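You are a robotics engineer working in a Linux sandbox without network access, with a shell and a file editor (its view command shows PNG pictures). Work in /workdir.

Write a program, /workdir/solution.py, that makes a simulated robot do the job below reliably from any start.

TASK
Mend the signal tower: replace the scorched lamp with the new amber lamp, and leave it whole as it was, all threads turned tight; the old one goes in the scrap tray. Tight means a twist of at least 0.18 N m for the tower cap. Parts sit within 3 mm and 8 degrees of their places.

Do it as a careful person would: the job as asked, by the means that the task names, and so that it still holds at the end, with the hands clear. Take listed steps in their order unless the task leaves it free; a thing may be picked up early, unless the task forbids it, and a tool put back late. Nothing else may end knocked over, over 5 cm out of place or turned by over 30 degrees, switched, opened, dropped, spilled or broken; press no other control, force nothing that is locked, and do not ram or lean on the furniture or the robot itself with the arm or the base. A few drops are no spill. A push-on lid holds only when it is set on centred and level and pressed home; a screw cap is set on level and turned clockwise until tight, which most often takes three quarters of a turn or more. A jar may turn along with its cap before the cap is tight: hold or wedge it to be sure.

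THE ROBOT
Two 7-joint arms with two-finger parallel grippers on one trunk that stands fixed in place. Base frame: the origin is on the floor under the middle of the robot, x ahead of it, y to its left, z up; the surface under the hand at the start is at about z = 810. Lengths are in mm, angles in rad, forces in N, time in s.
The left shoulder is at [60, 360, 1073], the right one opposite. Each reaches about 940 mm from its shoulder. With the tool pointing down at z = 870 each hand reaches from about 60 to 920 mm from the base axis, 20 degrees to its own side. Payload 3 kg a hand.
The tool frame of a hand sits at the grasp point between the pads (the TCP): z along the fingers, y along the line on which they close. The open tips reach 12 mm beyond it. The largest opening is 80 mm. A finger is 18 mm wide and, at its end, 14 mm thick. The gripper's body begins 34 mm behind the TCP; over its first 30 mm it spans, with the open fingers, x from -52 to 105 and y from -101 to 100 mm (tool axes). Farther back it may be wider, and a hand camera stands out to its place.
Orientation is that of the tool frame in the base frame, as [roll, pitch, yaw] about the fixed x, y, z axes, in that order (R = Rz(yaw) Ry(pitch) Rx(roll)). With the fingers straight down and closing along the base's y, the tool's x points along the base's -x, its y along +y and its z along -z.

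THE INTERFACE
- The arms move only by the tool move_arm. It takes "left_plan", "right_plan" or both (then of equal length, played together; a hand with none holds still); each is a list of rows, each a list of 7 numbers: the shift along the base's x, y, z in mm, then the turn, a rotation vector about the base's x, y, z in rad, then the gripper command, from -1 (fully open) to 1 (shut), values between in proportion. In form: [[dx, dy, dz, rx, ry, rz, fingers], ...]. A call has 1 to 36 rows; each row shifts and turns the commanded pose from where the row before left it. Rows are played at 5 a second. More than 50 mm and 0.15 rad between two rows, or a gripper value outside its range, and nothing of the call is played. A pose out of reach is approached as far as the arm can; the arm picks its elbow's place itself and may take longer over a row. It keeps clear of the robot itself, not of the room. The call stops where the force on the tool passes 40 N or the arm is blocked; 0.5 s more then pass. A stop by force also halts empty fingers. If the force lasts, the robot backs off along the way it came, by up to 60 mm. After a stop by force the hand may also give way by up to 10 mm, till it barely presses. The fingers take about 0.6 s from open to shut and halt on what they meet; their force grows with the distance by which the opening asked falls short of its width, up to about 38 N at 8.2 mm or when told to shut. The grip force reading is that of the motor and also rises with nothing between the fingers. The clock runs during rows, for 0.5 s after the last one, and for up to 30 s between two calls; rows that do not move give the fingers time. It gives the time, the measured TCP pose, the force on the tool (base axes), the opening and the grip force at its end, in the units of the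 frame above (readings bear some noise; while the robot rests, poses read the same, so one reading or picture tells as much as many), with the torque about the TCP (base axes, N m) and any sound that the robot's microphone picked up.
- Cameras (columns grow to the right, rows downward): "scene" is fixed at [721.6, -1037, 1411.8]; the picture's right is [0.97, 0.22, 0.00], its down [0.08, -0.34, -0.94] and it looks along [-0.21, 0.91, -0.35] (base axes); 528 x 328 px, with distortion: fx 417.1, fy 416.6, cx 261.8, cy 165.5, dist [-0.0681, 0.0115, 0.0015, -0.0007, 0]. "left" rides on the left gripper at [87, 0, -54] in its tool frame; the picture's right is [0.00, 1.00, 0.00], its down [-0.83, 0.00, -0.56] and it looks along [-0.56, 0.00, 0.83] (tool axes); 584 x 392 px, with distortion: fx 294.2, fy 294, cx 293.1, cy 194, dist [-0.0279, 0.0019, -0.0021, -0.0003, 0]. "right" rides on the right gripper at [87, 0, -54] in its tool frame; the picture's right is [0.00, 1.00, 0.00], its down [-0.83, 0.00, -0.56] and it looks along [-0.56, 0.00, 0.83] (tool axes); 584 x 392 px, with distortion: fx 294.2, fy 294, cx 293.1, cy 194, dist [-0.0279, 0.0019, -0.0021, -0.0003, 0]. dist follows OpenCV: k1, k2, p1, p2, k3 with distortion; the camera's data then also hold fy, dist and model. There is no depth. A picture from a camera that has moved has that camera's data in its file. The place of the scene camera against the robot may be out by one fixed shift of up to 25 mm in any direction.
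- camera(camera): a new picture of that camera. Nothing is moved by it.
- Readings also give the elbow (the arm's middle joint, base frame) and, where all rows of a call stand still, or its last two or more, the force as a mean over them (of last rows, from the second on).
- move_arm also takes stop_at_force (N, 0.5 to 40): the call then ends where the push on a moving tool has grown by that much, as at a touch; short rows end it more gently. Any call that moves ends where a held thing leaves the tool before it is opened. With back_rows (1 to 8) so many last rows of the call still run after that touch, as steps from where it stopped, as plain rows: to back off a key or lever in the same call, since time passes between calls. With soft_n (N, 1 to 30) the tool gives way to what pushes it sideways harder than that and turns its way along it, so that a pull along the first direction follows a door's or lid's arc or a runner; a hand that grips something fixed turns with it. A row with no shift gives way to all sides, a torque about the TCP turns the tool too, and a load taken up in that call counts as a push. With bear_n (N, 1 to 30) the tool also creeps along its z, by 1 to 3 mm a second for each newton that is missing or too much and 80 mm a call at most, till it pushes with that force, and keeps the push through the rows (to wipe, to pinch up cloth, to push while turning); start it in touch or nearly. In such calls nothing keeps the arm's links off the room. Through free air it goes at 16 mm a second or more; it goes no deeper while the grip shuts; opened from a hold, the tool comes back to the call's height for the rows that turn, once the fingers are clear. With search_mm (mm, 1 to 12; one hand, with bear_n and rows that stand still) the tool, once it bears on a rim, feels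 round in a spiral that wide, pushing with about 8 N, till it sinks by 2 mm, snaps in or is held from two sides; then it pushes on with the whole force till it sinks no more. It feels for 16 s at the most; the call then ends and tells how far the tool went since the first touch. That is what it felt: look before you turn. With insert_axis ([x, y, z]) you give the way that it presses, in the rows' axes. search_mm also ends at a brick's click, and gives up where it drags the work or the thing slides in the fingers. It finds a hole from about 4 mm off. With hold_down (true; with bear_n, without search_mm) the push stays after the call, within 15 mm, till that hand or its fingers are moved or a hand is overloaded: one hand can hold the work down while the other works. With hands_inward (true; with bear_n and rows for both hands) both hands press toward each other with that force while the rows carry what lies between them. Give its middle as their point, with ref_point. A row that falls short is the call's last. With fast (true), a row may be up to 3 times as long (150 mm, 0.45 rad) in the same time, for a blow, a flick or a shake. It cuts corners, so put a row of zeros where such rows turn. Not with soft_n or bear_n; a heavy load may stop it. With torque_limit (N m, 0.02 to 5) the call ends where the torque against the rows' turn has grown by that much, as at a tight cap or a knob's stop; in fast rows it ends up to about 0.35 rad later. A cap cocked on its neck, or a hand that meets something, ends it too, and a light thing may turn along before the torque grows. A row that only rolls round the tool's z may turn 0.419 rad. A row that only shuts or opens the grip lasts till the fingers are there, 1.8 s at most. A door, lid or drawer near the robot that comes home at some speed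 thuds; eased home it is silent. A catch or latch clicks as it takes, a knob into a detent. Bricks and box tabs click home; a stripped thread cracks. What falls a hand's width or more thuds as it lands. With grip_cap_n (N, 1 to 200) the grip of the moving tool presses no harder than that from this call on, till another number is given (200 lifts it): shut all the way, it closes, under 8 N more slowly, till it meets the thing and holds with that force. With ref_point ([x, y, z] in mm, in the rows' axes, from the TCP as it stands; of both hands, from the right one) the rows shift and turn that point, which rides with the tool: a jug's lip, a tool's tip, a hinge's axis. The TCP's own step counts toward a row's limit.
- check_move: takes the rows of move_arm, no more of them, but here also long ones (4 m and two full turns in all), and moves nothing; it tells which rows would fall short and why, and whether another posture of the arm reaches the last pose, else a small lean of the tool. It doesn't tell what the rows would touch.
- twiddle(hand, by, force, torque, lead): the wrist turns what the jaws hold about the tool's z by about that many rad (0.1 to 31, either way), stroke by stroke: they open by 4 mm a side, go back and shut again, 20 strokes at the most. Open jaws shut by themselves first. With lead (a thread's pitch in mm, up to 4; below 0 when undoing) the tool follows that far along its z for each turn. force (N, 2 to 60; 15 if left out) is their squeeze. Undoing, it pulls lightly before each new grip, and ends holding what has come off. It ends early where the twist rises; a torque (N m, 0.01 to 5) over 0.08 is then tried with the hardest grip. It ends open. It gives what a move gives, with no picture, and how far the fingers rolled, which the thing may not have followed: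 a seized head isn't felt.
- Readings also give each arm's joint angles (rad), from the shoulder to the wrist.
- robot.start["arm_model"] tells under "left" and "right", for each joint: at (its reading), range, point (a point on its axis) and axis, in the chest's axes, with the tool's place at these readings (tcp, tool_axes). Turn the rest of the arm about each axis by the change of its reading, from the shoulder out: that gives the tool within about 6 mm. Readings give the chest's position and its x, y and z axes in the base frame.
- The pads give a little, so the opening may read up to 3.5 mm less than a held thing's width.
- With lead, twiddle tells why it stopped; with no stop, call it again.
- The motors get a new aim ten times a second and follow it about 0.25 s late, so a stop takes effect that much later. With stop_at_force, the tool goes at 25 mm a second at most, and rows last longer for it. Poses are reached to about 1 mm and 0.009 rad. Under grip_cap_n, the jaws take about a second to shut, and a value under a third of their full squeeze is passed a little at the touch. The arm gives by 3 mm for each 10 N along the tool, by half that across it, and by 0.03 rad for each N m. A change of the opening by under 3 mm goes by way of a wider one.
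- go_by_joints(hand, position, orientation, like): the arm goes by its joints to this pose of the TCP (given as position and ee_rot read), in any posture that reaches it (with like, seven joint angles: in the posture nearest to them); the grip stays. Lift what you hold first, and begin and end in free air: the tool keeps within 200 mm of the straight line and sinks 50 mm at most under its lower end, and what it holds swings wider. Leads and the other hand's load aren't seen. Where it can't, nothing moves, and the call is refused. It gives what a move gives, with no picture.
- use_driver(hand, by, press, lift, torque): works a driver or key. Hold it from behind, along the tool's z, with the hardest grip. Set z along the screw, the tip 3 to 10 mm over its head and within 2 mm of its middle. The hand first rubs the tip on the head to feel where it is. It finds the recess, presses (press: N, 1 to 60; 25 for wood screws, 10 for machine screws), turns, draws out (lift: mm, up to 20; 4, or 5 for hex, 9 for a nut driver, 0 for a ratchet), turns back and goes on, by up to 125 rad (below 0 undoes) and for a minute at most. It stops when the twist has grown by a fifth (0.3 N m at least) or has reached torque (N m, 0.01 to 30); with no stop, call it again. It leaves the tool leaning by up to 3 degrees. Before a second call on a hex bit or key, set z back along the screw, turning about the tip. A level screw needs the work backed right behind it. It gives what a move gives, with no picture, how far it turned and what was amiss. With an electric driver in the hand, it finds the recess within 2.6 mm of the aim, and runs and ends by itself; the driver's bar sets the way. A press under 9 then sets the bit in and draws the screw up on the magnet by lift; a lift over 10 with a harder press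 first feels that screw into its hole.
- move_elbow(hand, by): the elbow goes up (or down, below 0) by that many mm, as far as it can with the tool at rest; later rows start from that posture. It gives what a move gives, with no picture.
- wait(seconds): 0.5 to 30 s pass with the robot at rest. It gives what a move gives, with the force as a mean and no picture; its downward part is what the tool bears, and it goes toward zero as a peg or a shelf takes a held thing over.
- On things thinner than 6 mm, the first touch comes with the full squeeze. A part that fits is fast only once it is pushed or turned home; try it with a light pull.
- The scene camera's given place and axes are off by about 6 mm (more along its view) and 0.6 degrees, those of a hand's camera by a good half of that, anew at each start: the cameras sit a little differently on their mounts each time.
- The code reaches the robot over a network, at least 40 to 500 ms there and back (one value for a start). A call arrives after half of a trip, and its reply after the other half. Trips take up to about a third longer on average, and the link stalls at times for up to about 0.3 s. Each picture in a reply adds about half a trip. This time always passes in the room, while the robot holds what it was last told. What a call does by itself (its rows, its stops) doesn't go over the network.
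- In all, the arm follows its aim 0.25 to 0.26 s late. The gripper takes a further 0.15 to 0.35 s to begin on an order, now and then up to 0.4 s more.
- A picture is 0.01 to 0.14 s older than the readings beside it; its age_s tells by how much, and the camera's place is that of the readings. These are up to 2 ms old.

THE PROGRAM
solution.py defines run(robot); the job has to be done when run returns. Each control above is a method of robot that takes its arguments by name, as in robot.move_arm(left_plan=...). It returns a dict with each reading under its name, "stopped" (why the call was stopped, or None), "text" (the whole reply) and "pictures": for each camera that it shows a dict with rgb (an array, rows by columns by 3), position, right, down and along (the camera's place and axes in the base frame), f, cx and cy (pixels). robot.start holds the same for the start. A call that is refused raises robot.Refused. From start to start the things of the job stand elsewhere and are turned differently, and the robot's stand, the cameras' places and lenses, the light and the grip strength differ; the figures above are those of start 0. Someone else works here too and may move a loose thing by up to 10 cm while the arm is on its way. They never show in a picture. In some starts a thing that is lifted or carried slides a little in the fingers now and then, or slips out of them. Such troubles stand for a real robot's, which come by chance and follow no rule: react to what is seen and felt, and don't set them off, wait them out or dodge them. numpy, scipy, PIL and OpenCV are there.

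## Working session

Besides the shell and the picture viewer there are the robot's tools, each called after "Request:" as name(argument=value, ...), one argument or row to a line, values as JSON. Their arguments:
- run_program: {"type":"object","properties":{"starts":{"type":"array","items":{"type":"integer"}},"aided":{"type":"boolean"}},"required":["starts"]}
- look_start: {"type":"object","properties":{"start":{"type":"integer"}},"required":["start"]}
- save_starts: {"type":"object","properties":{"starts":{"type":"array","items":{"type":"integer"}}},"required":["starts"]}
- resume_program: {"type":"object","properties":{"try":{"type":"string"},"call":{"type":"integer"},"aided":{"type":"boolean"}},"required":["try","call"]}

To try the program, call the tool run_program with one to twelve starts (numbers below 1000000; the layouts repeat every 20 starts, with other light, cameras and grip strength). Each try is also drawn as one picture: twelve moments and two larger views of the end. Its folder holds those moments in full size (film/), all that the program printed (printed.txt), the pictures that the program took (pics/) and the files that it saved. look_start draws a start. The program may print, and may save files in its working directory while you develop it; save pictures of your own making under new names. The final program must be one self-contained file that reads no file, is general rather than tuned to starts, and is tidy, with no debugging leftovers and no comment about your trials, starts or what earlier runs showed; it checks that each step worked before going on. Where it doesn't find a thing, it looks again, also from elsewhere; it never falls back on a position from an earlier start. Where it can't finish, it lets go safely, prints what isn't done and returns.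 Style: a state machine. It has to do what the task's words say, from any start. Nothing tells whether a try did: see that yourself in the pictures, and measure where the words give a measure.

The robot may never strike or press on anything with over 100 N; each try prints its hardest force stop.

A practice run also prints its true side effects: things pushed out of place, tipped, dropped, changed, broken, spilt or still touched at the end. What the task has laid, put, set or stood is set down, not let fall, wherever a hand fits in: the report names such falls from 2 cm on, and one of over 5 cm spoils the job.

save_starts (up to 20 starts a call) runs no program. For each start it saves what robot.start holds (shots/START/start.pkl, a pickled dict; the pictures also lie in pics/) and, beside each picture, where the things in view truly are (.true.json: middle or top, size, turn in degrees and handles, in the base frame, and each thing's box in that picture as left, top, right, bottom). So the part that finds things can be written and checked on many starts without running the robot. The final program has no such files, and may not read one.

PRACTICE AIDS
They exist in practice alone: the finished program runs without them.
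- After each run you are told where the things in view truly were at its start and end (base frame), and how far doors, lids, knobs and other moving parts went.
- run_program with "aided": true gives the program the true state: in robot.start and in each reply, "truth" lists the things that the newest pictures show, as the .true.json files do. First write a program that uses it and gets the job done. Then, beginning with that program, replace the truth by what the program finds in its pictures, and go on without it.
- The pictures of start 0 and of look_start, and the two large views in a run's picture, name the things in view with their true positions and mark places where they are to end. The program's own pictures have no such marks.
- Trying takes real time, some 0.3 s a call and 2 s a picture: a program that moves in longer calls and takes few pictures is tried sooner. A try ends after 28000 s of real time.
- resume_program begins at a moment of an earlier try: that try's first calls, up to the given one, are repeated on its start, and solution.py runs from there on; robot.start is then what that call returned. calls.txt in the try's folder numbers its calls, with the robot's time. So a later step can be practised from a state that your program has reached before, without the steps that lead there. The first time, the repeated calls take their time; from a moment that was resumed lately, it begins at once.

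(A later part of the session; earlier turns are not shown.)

Request:
run_program(
  starts=[0,1,2,3],
  aided=true,
)

```text
start 0: the program ran to its end; ended at 537 s after 266 calls; force stops 0; side effects: none; picture: runs/013_start0/film.png
truly, at the start (base frame, mm): blue lamp middle [580.0, 80.0, 916.0], turned -90.0 degrees; green lamp middle [580.0, 80.0, 954.0], turned -90.0 degrees; amber lamp middle [638.0, 248.0, 831.0], turned -41.0 degrees; red lamp middle [580.0, 80.0, 1030.0], turned -90.0 degrees; tower cap middle [580.0, 80.0, 1059.0], turned -90.0 degrees; scorched lamp middle [580.0, 80.0, 992.0], turned -90.0 degrees; scrap tray top [600.0, -150.0, 814.0], turned -93.0 degrees; near mouse wheel middle [800.0, 214.0, 1142.0], turned to 0.0 degrees (shut 0.0, open 360.0); near mouse middle [818.0, 237.0, 1137.0], turned -128.0 degrees; near computer button middle [758.0, 208.0, 1048.0], slid to -0.0 (shut 0.0, open 2.0); scrap tray middle [600.0, -150.0, 825.0], turned -93.0 degrees; stabiliser button middle [789.0, 346.0, 879.0], slid to -0.0 (shut 0.0, open 2.0); signal tower base middle [580.0, 80.0, 937.0], turned -90.0 degrees
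truly, at the end (base frame, mm): blue lamp middle [581.0, 79.0, 916.0], turned -89.0 degrees; green lamp middle [581.0, 79.0, 954.0], turned -89.0 degrees; amber lamp middle [581.0, 79.0, 992.0], turned 88.0 degrees; red lamp middle [580.0, 78.0, 1030.0], turned -78.0 degrees; tower cap middle [581.0, 79.0, 1059.0], turned 111.0 degrees; scorched lamp middle [600.0, -154.0, 835.0], turned -166.0 degrees; scrap tray top [600.0, -150.0, 814.0], turned -93.0 degrees
truly, parts that move: near mouse wheel turns from 0 (shut) to 360 (open) degrees: 0 at the start, 0 to 0 on the way, 0 at the end; near computer button slides from 0 (shut) to 2 (open) mm: -0 at the start, -0 to -0 on the way, -0 at the end; stabiliser button slides from 0 (shut) to 2 (open) mm: -0 at the start, -0 to -0 on the way, -0 at the end
0. 0.] r0.00 -> [580.2, 78.1, 1064.6] F [0.1, -0.1, -0.1] Mz 0.0 w 79.8  
[217  661s]   M l 13 [0. 0. 0.] r4.70 -> [580.0, 78.3, 1064.4] F [-0.1, 0.3, 0.1] Mz 0.01 w 79.8  
[218  662s]   M l 1 [ 0.7  0.4 -0.9] r0.00 -> [581.3, 78.5, 1063.3] F [0.6, -0.4, 0.4] Mz 0.01 w 79.8  
[219  665s]   M l 1 [0. 0. 0.] r0.00 -> [581.0, 78.9, 1063.4] F [0.0, 0.0, 0.1] Mz 0.02 w 49.0  
[220  668s]   M l 36 [ 0.   0.  -0.6] r3.53 -> [581.0, 78.8, 1063.4] F [-0.2, -0.7, 0.3] Mz -0.14 w 49.0 torque=0.2 in row 3 (left hand): the torque grew by the amount asked; the commanded pose is now the measured one
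[223  674s]    twist -0.070
[224  676s]   M l 1 [0. 0. 0.] r0.05 -> [581.0, 78.8, 1063.4] F [-0.1, 0.6, -0.1] Mz 0.21 w 49.0  
[227  681s]    twist 0.130
[228  683s]   M l 1 [0. 0. 0.] r0.05 -> [581.0, 78.8, 1063.3] F [-0.4, -0.8, 0.5] Mz 0.26 w 49.0  
[231  690s]    twist 0.180
[232  693s]   M l 1 [0. 0. 0.] r0.05 -> [581.1, 78.8, 1063.3] F [0.2, -0.5, 0.9] Mz 0.24 w 49.0  
[235  700s]    twist 0.150
[236  702s]   M l 1 [0. 0. 0.] r0.05 -> [581.1, 78.8, 1063.3] F [-0.7, -1.2, 0.4] Mz 0.3 w 49.0  
[239  709s]    twist 0.200
[240  711s]   M l 1 [0. 0. 0.] r0.05 -> [581.1, 78.8, 1063.3] F [-0.7, -0.5, 0.3] Mz 0.22 w 49.0  
[243  718s]    twist 0.203
[244  720s]   M l 1 [0. 0. 0.] r0.05 -> [581.1, 78.8, 1063.3] F [-0.8, -0.3, 0.6] Mz 0.35 w 49.0  
[247  728s]    twist 0.283
[248  730s]   M l 1 [0. 0. 0.] r0.05 -> [581.1, 78.7, 1063.3] F [-0.5, -1.1, -0.3] Mz 0.37 w 49.0  
[251  738s]    twist 0.243
[252  740s]   M l 1 [0. 0. 0.] r0.05 -> [581.1, 78.7, 1063.3] F [-0.1, -0.7, -0.6] Mz 0.48 w 49.0  
[255  748s]    twist 0.330
[256  751s]   M l 1 [0. 0. 0.] r0.05 -> [581.2, 78.7, 1063.3] F [0.1, -0.7, -0.4] Mz 0.56 w 49.0  
[259  758s]    twist 0.393
[260  761s]   M l 1 [0. 0. 0.] r0.00 -> [581.1, 78.7, 1063.3] F [1.1, -0.4, -0.1] Mz 0.0 w 79.8  
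[261  762s]   M l 3 [ 0.  0. 60.] r0.00 -> [580.5, 79.4, 1122.8] F [-0.9, 0.7, -1.1] Mz -0.01 w 79.8  
[261  762s] INSPECT 
[261  763s]   go look from left h-160 t0 cost 0.75
[262  765s]   J left [ 572.4   75.2 1136.1] dq 0.12 [0.39, 0.08, 0.12, 1.81, -0.01, 1.25, 0.87] 
[264  767s]   C left
[264  767s]    tower [580.5  78.6 895.8] [-0.5 -0.4  1.3] standing:0.88 standing:0.58
[264  767s] LEAVE 
[265  770s]   J left [ 360.1  414.1 1273. ] dq 0.00 [-0.04, -0.76, -0.08, 2.22, -0.06, 1.68, -0.11] 
[266  772s]   J right [ 360.  -413.9 1273. ] dq 0.01 [-0.04, -0.76, -0.08, 2.22, -0.06, 1.68, -0.11] 
[266  772s] END mended True troubles 0 t 537.1

start 1: the program ran to its end; ended at 22 s after 3 calls; force stops 0; side effects: none; picture: runs/013_start1/film.png
truly, at the start (base frame, mm): blue lamp middle [730.0, 30.0, 916.0], turned -90.0 degrees; green lamp middle [730.0, 30.0, 954.0], turned -90.0 degrees; amber lamp middle [790.0, 134.0, 831.0], turned -175.0 degrees; red lamp middle [730.0, 30.0, 1030.0], turned -90.0 degrees; tower cap middle [730.0, 30.0, 1059.0], turned -90.0 degrees; scorched lamp middle [730.0, 30.0, 992.0], turned -90.0 degrees; scrap tray top [750.0, -200.0, 814.0], turned -93.0 degrees; near mouse wheel middle [950.0, 164.0, 1142.0], turned to 0.0 degrees (shut 0.0, open 360.0); near computer button middle [908.0, 158.0, 1048.0], slid to -0.0 (shut 0.0, open 2.0); near mouse middle [968.0, 187.0, 1137.0], turned -128.0 degrees
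truly, at the end (base frame, mm): blue lamp middle [730.0, 30.0, 916.0], turned -90.0 degrees; green lamp middle [730.0, 30.0, 954.0], turned -90.0 degrees; amber lamp middle [790.0, 134.0, 831.0], turned -175.0 degrees; red lamp middle [730.0, 30.0, 1030.0], turned -90.0 degrees; tower cap middle [730.0, 30.0, 1059.0], turned -90.0 degrees; scorched lamp middle [730.0, 30.0, 992.0], turned -90.0 degrees; scrap tray top [750.0, -200.0, 814.0], turned -93.0 degrees
truly, parts that move: near mouse wheel turns from 0 (shut) to 360 (open) degrees: 0 at the start, 0 to 0 on the way, 0 at the end; near computer button slides from 0 (shut) to 2 (open) mm: -0 at the start, -0 to -0 on the way, -0 at the end
 
[  0   18s]    parts: new lamp [793.  131.9 810. ] err [ 3.  -2.1  0.5] tilt 0.0/0 tray [ 750.7 -206.5  810. ]
[  0   18s]    parts: new lamp [793.  131.9 810. ] err [ 3.  -2.1  0.5] tilt 0.0/0 tray [ 748.4 -196.3  810. ]
SURVEY: no clear place for a hand to look from
[  0   19s] RECOVER 
[  0   19s] SURVEY 
[  0   19s]    parts: new lamp [793.  131.9 810. ] err [ 3.  -2.1  0.5] tilt 0.0/0 tray [ 750.7 -206.5  810. ]
[  0   19s]    parts: new lamp [793.  131.9 810. ] err [ 3.  -2.1  0.5] tilt 0.0/0 tray [ 748.4 -196.3  810. ]
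SURVEY: no clear place for a hand to look from
[  0   20s] RECOVER 
[  0   20s] SURVEY 
[  0   20s]    parts: new lamp [793.  131.9 810. ] err [ 3.  -2.1  0.5] tilt 0.0/0 tray [ 750.7 -206.5  810. ]
[  0   20s]    parts: new lamp [793.  131.9 810. ] err [ 3.  -2.1  0.5] tilt 0.0/0 tray [ 748.4 -196.3  810. ]
SURVEY: no clear place for a hand to look from
[  0   21s] RECOVER 
[  0   21s] SURVEY 
[  0   22s]    parts: new lamp [793.  131.9 810. ] err [ 3.  -2.1  0.5] tilt 0.0/0 tray [ 750.7 -206.5  810. ]
[  0   22s]    parts: new lamp [793.  131.9 810. ] err [ 3.  -2.1  0.5] tilt 0.0/0 tray [ 748.4 -196.3  810. ]
SURVEY: no clear place for a hand to look from
[  0   23s] RECOVER 
[  0   23s] SURVEY 
[  0   23s]    parts: new lamp [793.  131.9 810. ] err [ 3.  -2.1  0.5] tilt 0.0/0 tray [ 750.7 -206.5  810. ]
[  0   24s]    parts: new lamp [793.  131.9 810. ] err [ 3.  -2.1  0.5] tilt 0.0/0 tray [ 748.4 -196.3  810. ]
SURVEY: no clear place for a hand to look from
[  0   24s] RECOVER 
[  0   24s] SURVEY 
[  0   24s]    parts: new lamp [793.  131.9 810. ] err [ 3.  -2.1  0.5] tilt 0.0/0 tray [ 750.7 -206.5  810. ]
[  0   25s]    parts: new lamp [793.  131.9 810. ] err [ 3.  -2.1  0.5] tilt 0.0/0 tray [ 748.4 -196.3  810. ]
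SURVEY: no clear place for a hand to look from
[  0   25s] RECOVER 
[  0   25s] SURVEY 
[  0   25s]    parts: new lamp [793.  131.9 810. ] err [ 3.  -2.1  0.5] tilt 0.0/0 tray [ 750.7 -206.5  810. ]
[  0   26s]    parts: new lamp [793.  131.9 810. ] err [ 3.  -2.1  0.5] tilt 0.0/0 tray [ 748.4 -196.3  810. ]
SURVEY: no clear place for a hand to look from
[  0   26s] LEAVE 
[  1   31s]   J right [ 359.8 -414.  1273. ] dq 0.02 [-0.02, -0.76, -0.1, 2.22, -0.07, 1.68, -0.1] 
[  2   32s]   J left [ 359.9  414.  1273. ] dq 0.00 [-0.04, -0.76, -0.08, 2.23, -0.06, 1.67, -0.11] 
[  3   33s]   J right [ 359.8 -414.  1273. ] dq 0.02 [-0.02, -0.76, -0.09, 2.22, -0.07, 1.68, -0.1] 
[  3   33s] END mended False troubles 14 t 21.7

start 2: the program ran to its end; ended at 19 s after 2 calls; force stops 0; side effects: none; picture: runs/013_start2/film.png
truly, at the start (base frame, mm): blue lamp middle [730.0, 30.0, 916.0], turned -90.0 degrees; green lamp middle [730.0, 30.0, 954.0], turned -90.0 degrees; amber lamp middle [599.0, 160.0, 831.0], turned 78.0 degrees; red lamp middle [730.0, 30.0, 1030.0], turned -90.0 degrees; tower cap middle [730.0, 30.0, 1059.0], turned -90.0 degrees; scorched lamp middle [730.0, 30.0, 992.0], turned -90.0 degrees; scrap tray top [750.0, -200.0, 814.0], turned -93.0 degrees
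truly, at the end (base frame, mm): blue lamp middle [730.0, 30.0, 916.0], turned -90.0 degrees; green lamp middle [730.0, 30.0, 954.0], turned -90.0 degrees; amber lamp middle [599.0, 160.0, 831.0], turned 78.0 degrees; red lamp middle [730.0, 30.0, 1030.0], turned -90.0 degrees; tower cap middle [730.0, 30.0, 1059.0], turned -90.0 degrees; scorched lamp middle [730.0, 30.0, 992.0], turned -90.0 degrees; scrap tray top [750.0, -200.0, 814.0], turned -93.0 degrees
199.9  810. ]
SURVEY: no clear place for a hand to look from
[  0   16s] RECOVER 
[  0   16s] SURVEY 
[  0   16s]    parts: new lamp [599.5 159.4 810. ] err [ 0.5 -0.6  0.5] tilt 0.0/0 tray [ 754.6 -207.6  810. ]
[  0   16s]    parts: new lamp [599.5 159.4 810. ] err [ 0.5 -0.6  0.5] tilt 0.0/0 tray [ 748.6 -199.9  810. ]
SURVEY: no clear place for a hand to look from
[  0   17s] RECOVER 
[  0   17s] SURVEY 
[  0   18s]    parts: new lamp [599.5 159.4 810. ] err [ 0.5 -0.6  0.5] tilt 0.0/0 tray [ 754.6 -207.6  810. ]
[  0   18s]    parts: new lamp [599.5 159.4 810. ] err [ 0.5 -0.6  0.5] tilt 0.0/0 tray [ 748.6 -199.9  810. ]
SURVEY: no clear place for a hand to look from
[  0   18s] RECOVER 
[  0   18s] SURVEY 
[  0   19s]    parts: new lamp [599.5 159.4 810. ] err [ 0.5 -0.6  0.5] tilt 0.0/0 tray [ 754.6 -207.6  810. ]
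[  0   19s]    parts: new lamp [599.5 159.4 810. ] err [ 0.5 -0.6  0.5] tilt 0.0/0 tray [ 748.6 -199.9  810. ]
SURVEY: no clear place for a hand to look from
[  0   20s] RECOVER 
[  0   20s] SURVEY 
[  0   20s]    parts: new lamp [599.5 159.4 810. ] err [ 0.5 -0.6  0.5] tilt 0.0/0 tray [ 754.6 -207.6  810. ]
[  0   20s]    parts: new lamp [599.5 159.4 810. ] err [ 0.5 -0.6  0.5] tilt 0.0/0 tray [ 748.6 -199.9  810. ]
SURVEY: no clear place for a hand to look from
[  0   21s] RECOVER 
[  0   21s] SURVEY 
[  0   21s]    parts: new lamp [599.5 159.4 810. ] err [ 0.5 -0.6  0.5] tilt 0.0/0 tray [ 754.6 -207.6  810. ]
[  0   21s]    parts: new lamp [599.5 159.4 810. ] err [ 0.5 -0.6  0.5] tilt 0.0/0 tray [ 748.6 -199.9  810. ]
SURVEY: no clear place for a hand to look from
[  0   21s] RECOVER 
[  0   21s] SURVEY 
[  0   22s]    parts: new lamp [599.5 159.4 810. ] err [ 0.5 -0.6  0.5] tilt 0.0/0 tray [ 754.6 -207.6  810. ]
[  0   22s]    parts: new lamp [599.5 159.4 810. ] err [ 0.5 -0.6  0.5] tilt 0.0/0 tray [ 748.6 -199.9  810. ]
SURVEY: no clear place for a hand to look from
[  0   23s] RECOVER 
[  0   23s] SURVEY 
[  0   23s]    parts: new lamp [599.5 159.4 810. ] err [ 0.5 -0.6  0.5] tilt 0.0/0 tray [ 754.6 -207.6  810. ]
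[  0   23s]    parts: new lamp [599.5 159.4 810. ] err [ 0.5 -0.6  0.5] tilt 0.0/0 tray [ 748.6 -199.9  810. ]
SURVEY: no clear place for a hand to look from
[  0   24s] LEAVE 
[  1   29s]   J right [ 360.1 -414.  1273.2] dq 0.00 [-0.04, -0.76, -0.09, 2.22, -0.06, 1.67, -0.1] 
[  2   30s]   J left [ 360.2  414.  1273.2] dq 0.00 [-0.04, -0.76, -0.09, 2.22, -0.06, 1.67, -0.11] 
[  2   30s] END mended False troubles 14 t 19.0

start 3: the program ran to its end; ended at 710 s after 404 calls; force stops 0; side effects: none; picture: runs/013_start3/film.png
truly, at the start (base frame, mm): blue lamp middle [630.0, 130.0, 916.0], turned -90.0 degrees; green lamp middle [630.0, 130.0, 954.0], turned -90.0 degrees; amber lamp middle [539.0, 103.0, 831.0], turned -102.0 degrees; red lamp middle [630.0, 130.0, 1030.0], turned -90.0 degrees; tower cap middle [630.0, 130.0, 1059.0], turned -90.0 degrees; scorched lamp middle [630.0, 130.0, 992.0], turned -90.0 degrees; scrap tray top [650.0, -100.0, 814.0], turned -93.0 degrees; near mouse wheel middle [850.0, 264.0, 1142.0], turned to 0.0 degrees (shut 0.0, open 360.0); near mouse middle [868.0, 287.0, 1137.0], turned -128.0 degrees; near computer button middle [808.0, 258.0, 1048.0], slid to -0.0 (shut 0.0, open 2.0); scrap tray middle [650.0, -100.0, 825.0], turned -93.0 degrees
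truly, at the end (base frame, mm): blue lamp middle [626.0, 130.0, 916.0], turned -107.0 degrees; green lamp middle [626.0, 130.0, 954.0], turned -108.0 degrees; amber lamp middle [626.0, 130.0, 992.0], turned -90.0 degrees; red lamp middle [626.0, 130.0, 1030.0], turned -159.0 degrees; tower cap middle [626.0, 130.0, 1059.0], turned 105.0 degrees; scorched lamp middle [640.0, -100.0, 835.0], turned -159.0 degrees; scrap tray top [650.0, -100.0, 814.0], turned -93.0 degrees
truly, parts that move: near mouse wheel turns from 0 (shut) to 360 (open) degrees: 0 at the start, 0 to 0 on the way, 0 at the end; near computer button slides from 0 (shut) to 2 (open) mm: -0 at the start, -0 to -0 on the way, -0 at the end; stabiliser button slides from 0 (shut) to 2 (open) mm: -0 at the start, -0 to -0 on the way, -0 at the end
> [630.4, 129.4, 1063.3] F [1.7, 0.3, 0.6] Mz 0.34 w 49.5  
[342  935s]    twist 0.200
[343  938s]   M l 1 [0. 0. 0.] r0.05 -> [631.3, 129.6, 1063.3] F [4.3, 0.0, -0.3] Mz 0.12 w 49.3  
[346  947s]    twist 0.027
[347  950s]   M l 1 [0. 0. 0.] r0.05 -> [629.6, 128.1, 1063.4] F [0.5, -3.5, 0.9] Mz 0.07 w 49.3  
[350  957s]    twist 0.083
[351  960s]   M l 1 [0. 0. 0.] r0.05 -> [629.5, 128.0, 1063.3] F [1.3, -2.6, -0.5] Mz 0.36 w 49.3  
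[354  968s]    twist 0.220
[355  970s]   M l 1 [0. 0. 0.] r0.05 -> [629.3, 128.0, 1063.3] F [0.3, -2.6, -0.1] Mz 0.33 w 49.3  
[358  980s]    twist 0.227
[359  982s]   M l 1 [0. 0. 0.] r0.05 -> [629.1, 128.2, 1063.3] F [-0.2, -2.4, 1.1] Mz 0.42 w 48.8  
[362  992s]    twist 0.140
[363  995s]   M l 1 [0. 0. 0.] r0.05 -> [629.0, 128.8, 1063.2] F [-4.1, 0.1, -0.4] Mz 0.29 w 48.8  
[366 1003s]    twist 0.193
[367 1005s]   M l 1 [0. 0. 0.] r0.05 -> [629.1, 129.3, 1063.2] F [-2.2, -1.1, 1.1] Mz 0.43 w 48.8  
[370 1015s]    twist 0.197
[371 1017s]   M l 1 [0. 0. 0.] r0.05 -> [629.5, 129.8, 1063.2] F [-3.0, 1.1, 1.1] Mz 0.36 w 48.8  
[374 1027s]    twist 0.233
[375 1029s]   M l 1 [0. 0. 0.] r0.05 -> [630.5, 129.7, 1063.2] F [-0.4, 2.2, 0.3] Mz 0.42 w 48.8  
[378 1038s]    twist 0.113
[379 1041s]   M l 1 [0. 0. 0.] r0.05 -> [629.8, 128.3, 1063.1] F [2.5, -2.8, 0.2] Mz 0.21 w 48.8  
[382 1049s]    twist 0.107
[383 1052s]   M l 1 [0. 0. 0.] r0.05 -> [629.3, 128.5, 1063.1] F [-2.9, -2.1, 0.5] Mz 0.51 w 49.0  
[386 1060s]    twist 0.283
[387 1063s]   M l 1 [0. 0. 0.] r0.05 -> [629.0, 129.1, 1063.1] F [-2.6, -1.9, -0.5] Mz 0.46 w 49.1  
[390 1070s]    twist 0.317
[391 1072s]   M l 1 [0. 0. 0.] r0.05 -> [629.3, 130.3, 1063.0] F [-1.3, 0.1, -0.8] Mz 0.3 w 49.1  
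[394 1079s]    twist 0.303
[395 1081s]   M l 1 [0. 0. 0.] r0.05 -> [629.5, 130.2, 1063.0] F [-0.7, 0.1, 0.7] Mz 0.68 w 49.1  
[398 1087s]    twist 0.373
[399 1088s]   M l 1 [0. 0. 0.] r0.00 -> [629.5, 130.3, 1063.0] F [0.8, 0.5, -0.2] Mz 0.0 w 80.1  
[400 1089s]   M l 3 [ 0.  0. 60.] r0.00 -> [630.5, 130.2, 1123.9] F [0.9, -0.3, 0.3] Mz 0.01 w 80.1  
[400 1089s] INSPECT 
[400 1090s]   go look from left h-180 t0 cost 0.75
[401 1092s]   J left [ 621.5  130.1 1135.1] dq 0.01 [0.4, 0.14, -0.01, 1.72, 0.0, 1.27, 0.39] 
[403 1094s]   C left
[403 1095s]    tower [625.1 129.  895.1] [-0.9 -1.   0.6] standing:0.90 standing:0.62
[403 1095s] LEAVE 
[404 1098s]   J left [ 359.8  414.  1273. ] dq 0.01 [-0.04, -0.76, -0.09, 2.23, -0.05, 1.67, -0.11] 
[404 1098s] END mended True troubles 8 t 709.8
```

```bash
cd /workdir; cut -c1-170 runs/013_start0/printed.txt | sed -n '88,260p' | grep -v "  J \|  C " | head -150
```

```text
[ 71  155s]   M l 1 [ 0.8  0.3 -9.8] r0.00 -> [497.0, 312.3, 877.2] F [-0.7, 0.6, -1.1] Mz 0.0 w 48.9 stop_a=6.0 
[ 72  158s]   M l 19 [  0.    0.  -55.1] r0.00 -> [497.1, 312.4, 826.8] F [0.7, -1.0, -0.1] Mz -0.01 w 48.9 stop_a=3.0 in row 19 (left hand): the force on the tool change
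[ 73  159s]   M l 1 [0. 0. 0.] r0.00 -> [497.1, 312.3, 826.8] F [-0.7, 0.0, 0.2] Mz 0.0 w 80.0  
[ 74  160s]   M l 3 [ 0.  0. 60.] r0.00 -> [496.1, 312.2, 886.3] F [-0.6, -0.4, -0.5] Mz 0.01 w 80.0 stop_a=6.0 
[ 76  162s]    parts: cap [496.5 311.9 810.8] err [-0.5 -0.1  0.8] tilt 0.0/0; new lamp [639.5 247.6 810. ] err [ 1.5 -0.4  0.5] tilt 0.0/0 tray [ 600.8 -153.2  810. ] pa
[ 76  162s] TAKE red lamp
[ 76  175s]   go take the red lamp left h-160 t0 cost 0.46
[ 80  182s]    tower [580.9  78.9 895.8] [-0.1 -0.1  0.3] standing:0.85 standing:0.54
[ 81  183s]   M l 1 [ 0.3 -1.1  0. ] r0.01 -> [580.9, 79.0, 1112.9] F [0.0, 0.2, -0.5] Mz -0.02 w 80.0 stop_a=6.0 
[ 82  184s]   M l 4 [ -0.   -0.1 -76.1] r0.00 -> [581.2, 79.2, 1038.2] F [0.5, -0.3, -0.8] Mz -0.02 w 80.0 stop_a=6.0 
[ 83  186s]   M l 1 [0. 0. 0.] r0.00 -> [581.1, 79.1, 1038.1] F [-0.1, 0.7, -0.5] Mz -0.02 w 48.3  
[ 84  189s]   M l 10 [ 0.   0.  76.5] r0.00 -> [581.2, 79.7, 1113.8] F [1.5, 0.4, -0.2] Mz -0.02 w 48.3 soft_n=2 
[ 84  189s] PARK 
[ 84  189s]   go set a part down left h170 t0 cost 0.18
[ 88  195s]    grip [ 0.3  0.  28.4] tilt -0.0 err [ 0.5 -0.3  0.7] tilt 0.3/0 held:0.84
[ 88  195s]    parts: red lamp ?; cap [496.5 311.9 810.8] err [-0.5 -0.1  0.8] tilt 0.0/0; new lamp [639.5 247.6 810. ] err [ 1.5 -0.4  0.5] tilt 0.0/0 tray [ 600.8 -153.
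[ 89  197s]   M l 1 [ -0.5  -0.6 -10.3] r0.00 -> [463.7, -156.7, 888.7] F [0.3, 0.4, -0.6] Mz 0.0 w 48.3 stop_a=6.0 
[ 90  200s]   M l 19 [  0.    0.  -54.4] r0.00 -> [463.9, -157.0, 839.4] F [-0.4, -0.5, 0.2] Mz -0.04 w 48.2 stop_a=3.0 in row 19 (left hand): the force on the tool chang
[ 91  201s]   M l 1 [0. 0. 0.] r0.00 -> [463.9, -157.0, 839.4] F [-0.3, 0.6, 0.2] Mz -0.01 w 80.1  
[ 92  202s]   M l 3 [ 0.  0. 60.] r0.00 -> [463.3, -156.7, 899.1] F [-0.2, -0.2, -0.3] Mz 0.01 w 80.1 stop_a=6.0 
[ 94  204s]    parts: red lamp [ 463.3 -156.5  810.8] err [0.3 0.5 1.3] tilt 0.0/0; cap [496.5 311.9 810.8] err [-0.5 -0.1  0.8] tilt 0.0/0; new lamp [639.5 247.6 810. ] 
[ 94  204s] TAKE scorched lamp
[ 94  215s]   go take the scorched lamp left h80 t40 cost 0.66
[ 97  222s]    tower [581.1  77.9 895.8] [ 0.1 -1.1  0.3] standing:0.84 standing:0.24
[ 98  223s]   M l 1 [-0.  -1.1  0. ] r0.00 -> [580.5, 77.7, 1113.4] F [-0.3, -0.7, 0.2] Mz 0.02 w 80.1 stop_a=6.0 
[ 99  225s]   M l 5 [   0.6    0.2 -114.6] r0.01 -> [581.4, 77.8, 998.8] F [0.0, -0.8, 0.4] Mz -0.02 w 80.1 stop_a=6.0 
[100  226s]   M l 1 [0. 0. 0.] r0.00 -> [581.0, 77.7, 998.8] F [0.5, 0.2, 0.5] Mz 0.01 w 48.1  
[101  230s]   M l 15 [  0.    0.  114.5] r0.00 -> [581.7, 77.3, 1113.2] F [0.7, -1.0, 0.4] Mz -0.02 w 48.1 soft_n=2 
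[101  230s] SCRAP 
[101  230s]   go look from left h0 t40 cost 0.89
[105  235s]    parts: scorched lamp ?; red lamp [ 463.3 -156.5  810.8] err [0.3 0.5 1.3] tilt 0.0/0; cap [496.5 311.9 810.8] err [-0.5 -0.1  0.8] tilt 0.0/0; new lamp [63
[105  236s]   go set a part down left h0 t40 cost 0.72
[108  241s]    grip [-16.3   0.   21.5] tilt 40.7 err [ 0.2 -0.2  0.4] tilt 0.6/0 held:0.85
[108  241s]    parts: scorched lamp ?; red lamp [ 463.3 -156.5  810.8] err [0.3 0.5 1.3] tilt 0.0/0; cap [496.5 311.9 810.8] err [-0.5 -0.1  0.8] tilt 0.0/0; new lamp [63
[109  242s]   M l 1 [-1.5 -0.  -9.9] r0.01 -> [598.6, -154.0, 890.8] F [0.8, -0.4, -0.4] Mz 0.0 w 48.1 stop_a=6.0 
[110  246s]   M l 19 [  0.    0.  -54.9] r0.00 -> [598.8, -153.5, 842.0] F [0.5, 0.5, 0.3] Mz 0.0 w 48.1 stop_a=3.0 in row 19 (left hand): the force on the tool changed b
[111  247s]   M l 1 [0. 0. 0.] r0.00 -> [598.8, -153.4, 842.0] F [0.2, 0.2, -0.5] Mz -0.05 w 62.3  
[112  248s]   M l 3 [ 0.  0. 60.] r0.00 -> [598.8, -152.7, 901.5] F [1.8, -0.2, -1.1] Mz -0.02 w 62.3 stop_a=6.0 
[113  249s]   M l 1 [0. 0. 0.] r0.00 -> [598.7, -152.7, 901.5] F [-0.2, -0.4, 0.1] Mz 0.0 w 80.2  
[115  250s]    parts: scorched lamp [ 600.  -153.4  814. ] err [-0.   0.6  0.5] tilt 0.0/0; red lamp [ 463.3 -156.5  810.8] err [0.3 0.5 1.3] tilt 0.0/0; cap [496.5 311.9
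[115  250s] TAKE new lamp
[115  258s]   go take the new lamp left h-50 t46 cost 0.76
[122  272s]    parts: scorched lamp [ 600.  -153.4  814. ] err [-0.   0.6  0.5] tilt 0.0/0; red lamp [ 463.3 -156.5  810.8] err [0.3 0.5 1.3] tilt 0.0/0; cap [496.5 311.9
[123  272s]   M l 1 [-1.2  0.8  0. ] r0.01 -> [638.2, 248.6, 896.7] F [0.0, 0.1, -1.0] Mz 0.02 w 80.2 stop_a=6.0 
[124  274s]   M l 3 [ -0.1  -0.2 -59.7] r0.01 -> [638.3, 248.3, 837.7] F [-0.5, -0.5, 0.9] Mz -0.02 w 80.2 stop_a=6.0 
[125  275s]   M l 1 [0. 0. 0.] r0.00 -> [638.3, 248.5, 837.4] F [0.2, 0.5, -0.4] Mz -0.02 w 48.9  
[126  276s]   M l 3 [ 0.  0. 60.] r0.00 -> [637.8, 247.8, 896.8] F [0.3, 0.2, -0.6] Mz 0.0 w 48.9  
[126  276s] THREAD 
[126  276s]   go look from left h60 t46 cost 0.91
[133  290s]    tower [581.   78.7 895.8] [-0.  -0.3  0.3] standing:0.86 standing:0.31
[133  290s]   go set the new lamp on left h80 t46 cost 0.44
[137  296s]    grip [-18.6   0.   18.3] tilt 45.7 err [-0.1 -0.1  1.3] tilt 0.4/0 held:0.86
[138  298s]   M l 1 [  0.1   0.7 -19.4] r0.00 -> [581.0, 79.0, 1094.6] F [0.1, 0.4, -0.3] Mz 0.01 w 48.3 stop_a=6.0 
[139  305s]   M l 34 [   0.     0.  -101.6] r0.00 -> [580.8, 78.1, 998.5] F [0.3, -0.4, 0.7] Mz -0.04 w 48.3 stop_a=3.0 soft_n=1 in row 34 (left hand): the force on the t
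[140  307s]   M l 1 [0. 0. 0.] r0.00 -> [581.6, 79.7, 998.3] F [-0.2, 0.3, -0.6] Mz 0.01 w 79.7  
[141  311s]   M l 5 [  0.    0.  114.5] r0.00 -> [582.0, 79.3, 1112.4] F [-1.0, 0.1, 0.0] Mz -0.01 w 79.7 stop_a=6.0 
[143  314s]    tower [581.3  78.1 895.8] [ 0.3 -0.9  0.3] standing:0.97 standing:0.22
[143  314s] TAKE red lamp
[143  326s]   go take the red lamp left h30 t46 cost 0.36
[146  338s]    parts: scorched lamp [ 600.8 -153.7  814. ] err [0.8 0.3 0.5] tilt 0.0/0; red lamp [ 463.2 -156.9  810.8] err [0.2 0.1 1.3] tilt 0.0/0; cap [496.5 311.9 81
[147  339s]   M l 1 [-0.2 -0.2  0. ] r0.00 -> [463.4, -156.7, 897.8] F [0.4, -0.3, 0.9] Mz 0.01 w 79.7 stop_a=6.0 
[148  342s]   M l 3 [ -0.2  -0.2 -60. ] r0.00 -> [462.4, -156.9, 838.0] F [0.5, -0.4, 0.1] Mz 0.0 w 79.7 stop_a=6.0 
[149  344s]   M l 1 [0. 0. 0.] r0.00 -> [462.6, -156.9, 839.2] F [0.7, 0.1, -0.2] Mz 0.03 w 49.3  
[150  345s]   M l 3 [ 0.  0. 60.] r0.00 -> [462.4, -156.5, 897.7] F [0.3, 0.2, -0.5] Mz 0.0 w 49.3  
[150  345s] THREAD 
[150  346s]   go look from left h60 t46 cost 0.80
[153  354s]    tower [580.9  78.8 895.8] [-0.1 -0.2  0.3] standing:0.85 standing:0.47
[153  354s]   go set the red lamp on left h70 t46 cost 0.29
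[156  362s]    grip [-18.5   0.   19.4] tilt 45.9 err [ 0.4 -0.3  1.6] tilt 0.1/0 held:0.89
[157  366s]   M l 1 [ -0.3   0.  -19.7] r0.00 -> [581.0, 77.8, 1095.6] F [0.3, 0.0, -0.6] Mz 0.0 w 49.3 stop_a=6.0 
[158  372s]   M l 22 [  0.   0. -64.] r0.00 -> [580.4, 77.6, 1037.1] F [0.0, 0.4, 0.9] Mz 0.0 w 49.3 stop_a=3.0 soft_n=1 in row 22 (left hand): the force on the tool chan
[159  373s]   M l 1 [0. 0. 0.] r0.00 -> [580.3, 77.6, 1037.1] F [0.0, -0.3, 0.6] Mz 0.0 w 79.8  
[160  375s]   M l 4 [ 0.   0.  76.5] r0.00 -> [580.2, 77.4, 1113.7] F [0.2, -0.2, 0.2] Mz 0.01 w 79.8 stop_a=6.0 
[162  378s]    tower [580.7  77.9 895.8] [-0.3 -1.1  0.3] standing:0.99 standing:0.18
[162  378s] TAKE cap
[162  386s]   go take the cap left h140 t20 cost 0.74
[166  398s]    parts: scorched lamp [ 600.8 -153.7  814. ] err [0.8 0.3 0.5] tilt 0.0/0; cap ? tray [ 600.8 -153.2  810. ] part:0.00 part:0.10 part:0.00
[166  398s] SEARCH 
[166  400s]   go look from left h140 t0 cost 1.16
[169  405s]    parts: scorched lamp [ 600.8 -153.7  814. ] err [0.8 0.3 0.5] tilt 0.0/0; cap [567.6 357.5 810.8] err [0.6 0.5 0.8] tilt 0.0/0 tray [ 600.8 -153.2  810. ] 
[169  405s] TAKE cap
[169  410s]   go take the cap left h-110 t0 cost 0.72
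[172  417s]    parts: scorched lamp [ 600.8 -153.7  814. ] err [0.8 0.3 0.5] tilt 0.0/0; cap [567.7 356.6 810.8] err [ 0.7 -0.4  0.8] tilt 0.0/0 tray [ 600.8 -153.2  810.
[173  418s]   M l 1 [ 0.1 -0.9  0. ] r0.00 -> [568.0, 356.3, 887.2] F [-0.2, -0.2, 0.0] Mz -0.02 w 79.8 stop_a=6.0 
[174  420s]   M l 3 [ -0.3   0.3 -60.4] r0.00 -> [567.4, 356.7, 826.9] F [0.1, -0.5, 0.6] Mz -0.03 w 79.8 stop_a=6.0 
[175  423s]   M l 1 [0. 0. 0.] r0.00 -> [567.3, 356.8, 826.9] F [0.3, 0.0, 0.0] Mz -0.01 w 49.1  
[176  425s]   M l 3 [ 0.  0. 60.] r0.00 -> [567.4, 356.6, 886.7] F [0.2, -0.2, -1.0] Mz -0.01 w 49.1  
[176  425s] THREAD 
[176  426s]   go look from left h-140 t0 cost 0.78
[180  435s]    tower [580.6  78.5 895.8] [-0.4 -0.5  0.3] standing:0.84 standing:0.53
[180  435s]   go set the cap on left h-140 t0 cost 0.19
[183  441s]    grip [-0.2  0.  16.2] tilt 0.6 err [-0.2 -0.1  0.8] tilt 0.2/0 held:0.69
[184  445s]   M l 1 [ -0.2  -0.5 -18.5] r0.00 -> [579.9, 78.6, 1084.1] F [-0.5, 0.0, -0.2] Mz 0.0 w 49.1 stop_a=6.0 
[185  449s]   M l 9 [  0.    0.  -25.1] r0.00 -> [580.4, 78.6, 1066.7] F [0.1, 1.0, -0.2] Mz -0.03 w 49.1 stop_a=3.0 soft_n=1 in row 8 (left hand): the force on the tool 
[186  451s]   M l 1 [0. 0. 0.] r0.00 -> [580.4, 78.6, 1066.7] F [0.5, -0.7, 0.0] Mz -0.02 w 80.0  
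[187  453s]   M l 2 [ 0.   0.  35.8] r0.00 -> [580.4, 77.8, 1102.7] F [-0.1, 0.2, -0.5] Mz 0.03 w 80.0 stop_a=6.0 
[189  456s]    tower [580.6  78.7 895.8] [-0.4 -0.3  0.3] standing:0.71 standing:0.57
[189  456s] TIGHTEN 
[189  456s]   go turn the cap left h-120 t0 cost 0.49
[192  462s]    tower [580.7  78.7 895.8] [-0.3 -0.3  0.3] standing:0.72 standing:0.55
[193  464s]   M l 1 [-0.  -0.1  0. ] r0.01 -> [580.6, 78.6, 1126.4] F [0.9, -0.7, -0.2] Mz -0.02 w 80.0 stop_a=6.0 
[194  466s]   M l 3 [  0.1   0.1 -59.9] r0.01 -> [580.7, 78.9, 1066.2] F [-0.4, 0.8, -0.5] Mz 0.01 w 80.0 stop_a=6.0 
[195  468s]   M l 1 [0. 0. 0.] r0.00 -> [580.6, 79.0, 1066.1] F [-0.4, 0.8, -0.3] Mz 0.03 w 48.8  
[196  486s]   M l 36 [ 0.  -0.  -0.6] r3.59 -> [580.1, 78.4, 1065.8] F [-4.0, -0.8, 1.0] Mz -0.01 w 48.8 torque=0.2 
[197  495s]   M l 11 [ 0.  -0.  -0.2] r1.10 -> [580.0, 78.9, 1065.6] F [-1.8, 2.0, -0.5] Mz 0.03 w 48.8 torque=0.2 
[198  497s]   M l 1 [0. 0. 0.] r0.00 -> [580.4, 78.3, 1067.2] F [0.4, 0.4, -0.1] Mz -0.03 w 79.8  
[199  500s]   M l 13 [0. 0. 0.] r4.69 -> [580.4, 78.2, 1066.9] F [1.0, 0.1, 0.5] Mz 0.0 w 79.8  
[200  501s]   M l 1 [ 0.3  0.5 -1.1] r0.00 -> [580.7, 78.4, 1065.4] F [0.4, 0.4, 0.3] Mz 0.0 w 79.8  
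[201  506s]   M l 1 [0. 0. 0.] r0.00 -> [580.5, 78.5, 1065.3] F [-0.1, 1.8, -0.2] Mz 0.01 w 49.1  
[202  531s]   M l 36 [-0.   0.  -0.6] r3.60 -> [580.5, 78.6, 1064.9] F [-3.6, 0.1, -0.2] Mz 0.01 w 48.9 torque=0.2 
[203  542s]   M l 11 [-0.   0.  -0.2] r1.10 -> [580.4, 78.6, 1064.7] F [-0.4, -0.3, -0.3] Mz -0.04 w 48.9 torque=0.2 
[204  545s]   M l 1 [0. 0. 0.] r0.00 -> [580.4, 78.6, 1065.3] F [0.4, 0.6, 0.5] Mz -0.01 w 79.7  
[205  547s]   M l 13 [0. 0. 0.] r4.70 -> [580.6, 78.7, 1065.1] F [0.3, -0.1, -0.4] Mz 0.01 w 79.7  
[206  548s]   M l 1 [ 0.1 -0.  -0.1] r0.01 -> [580.7, 79.1, 1065.1] F [-0.6, 0.5, -0.8] Mz -0.01 w 79.7  
[207  552s]   M l 1 [0. 0. 0.] r0.00 -> [580.7, 79.1, 1065.1] F [-0.8, 0.2, -0.7] Mz -0.04 w 49.0  
[208  586s]   M l 36 [-0.  -0.  -0.6] r3.53 -> [580.0, 78.3, 1064.5] F [-3.2, -1.1, -0.7] Mz -0.02 w 49.0 torque=0.2 
[209  598s]   M l 12 [-0.  -0.  -0.2] r1.18 -> [580.0, 79.0, 1064.4] F [-2.0, -2.1, 0.3] Mz -0.05 w 49.0 torque=0.2 
[210  601s]   M l 1 [0. 0. 0.] r0.00 -> [581.2, 79.3, 1065.5] F [1.1, -0.3, -0.7] Mz -0.01 w 79.9  
[211  604s]   M l 13 [0. 0. 0.] r4.71 -> [581.3, 79.4, 1065.1] F [-0.1, -0.2, 0.7] Mz 0.0 w 79.9  
```

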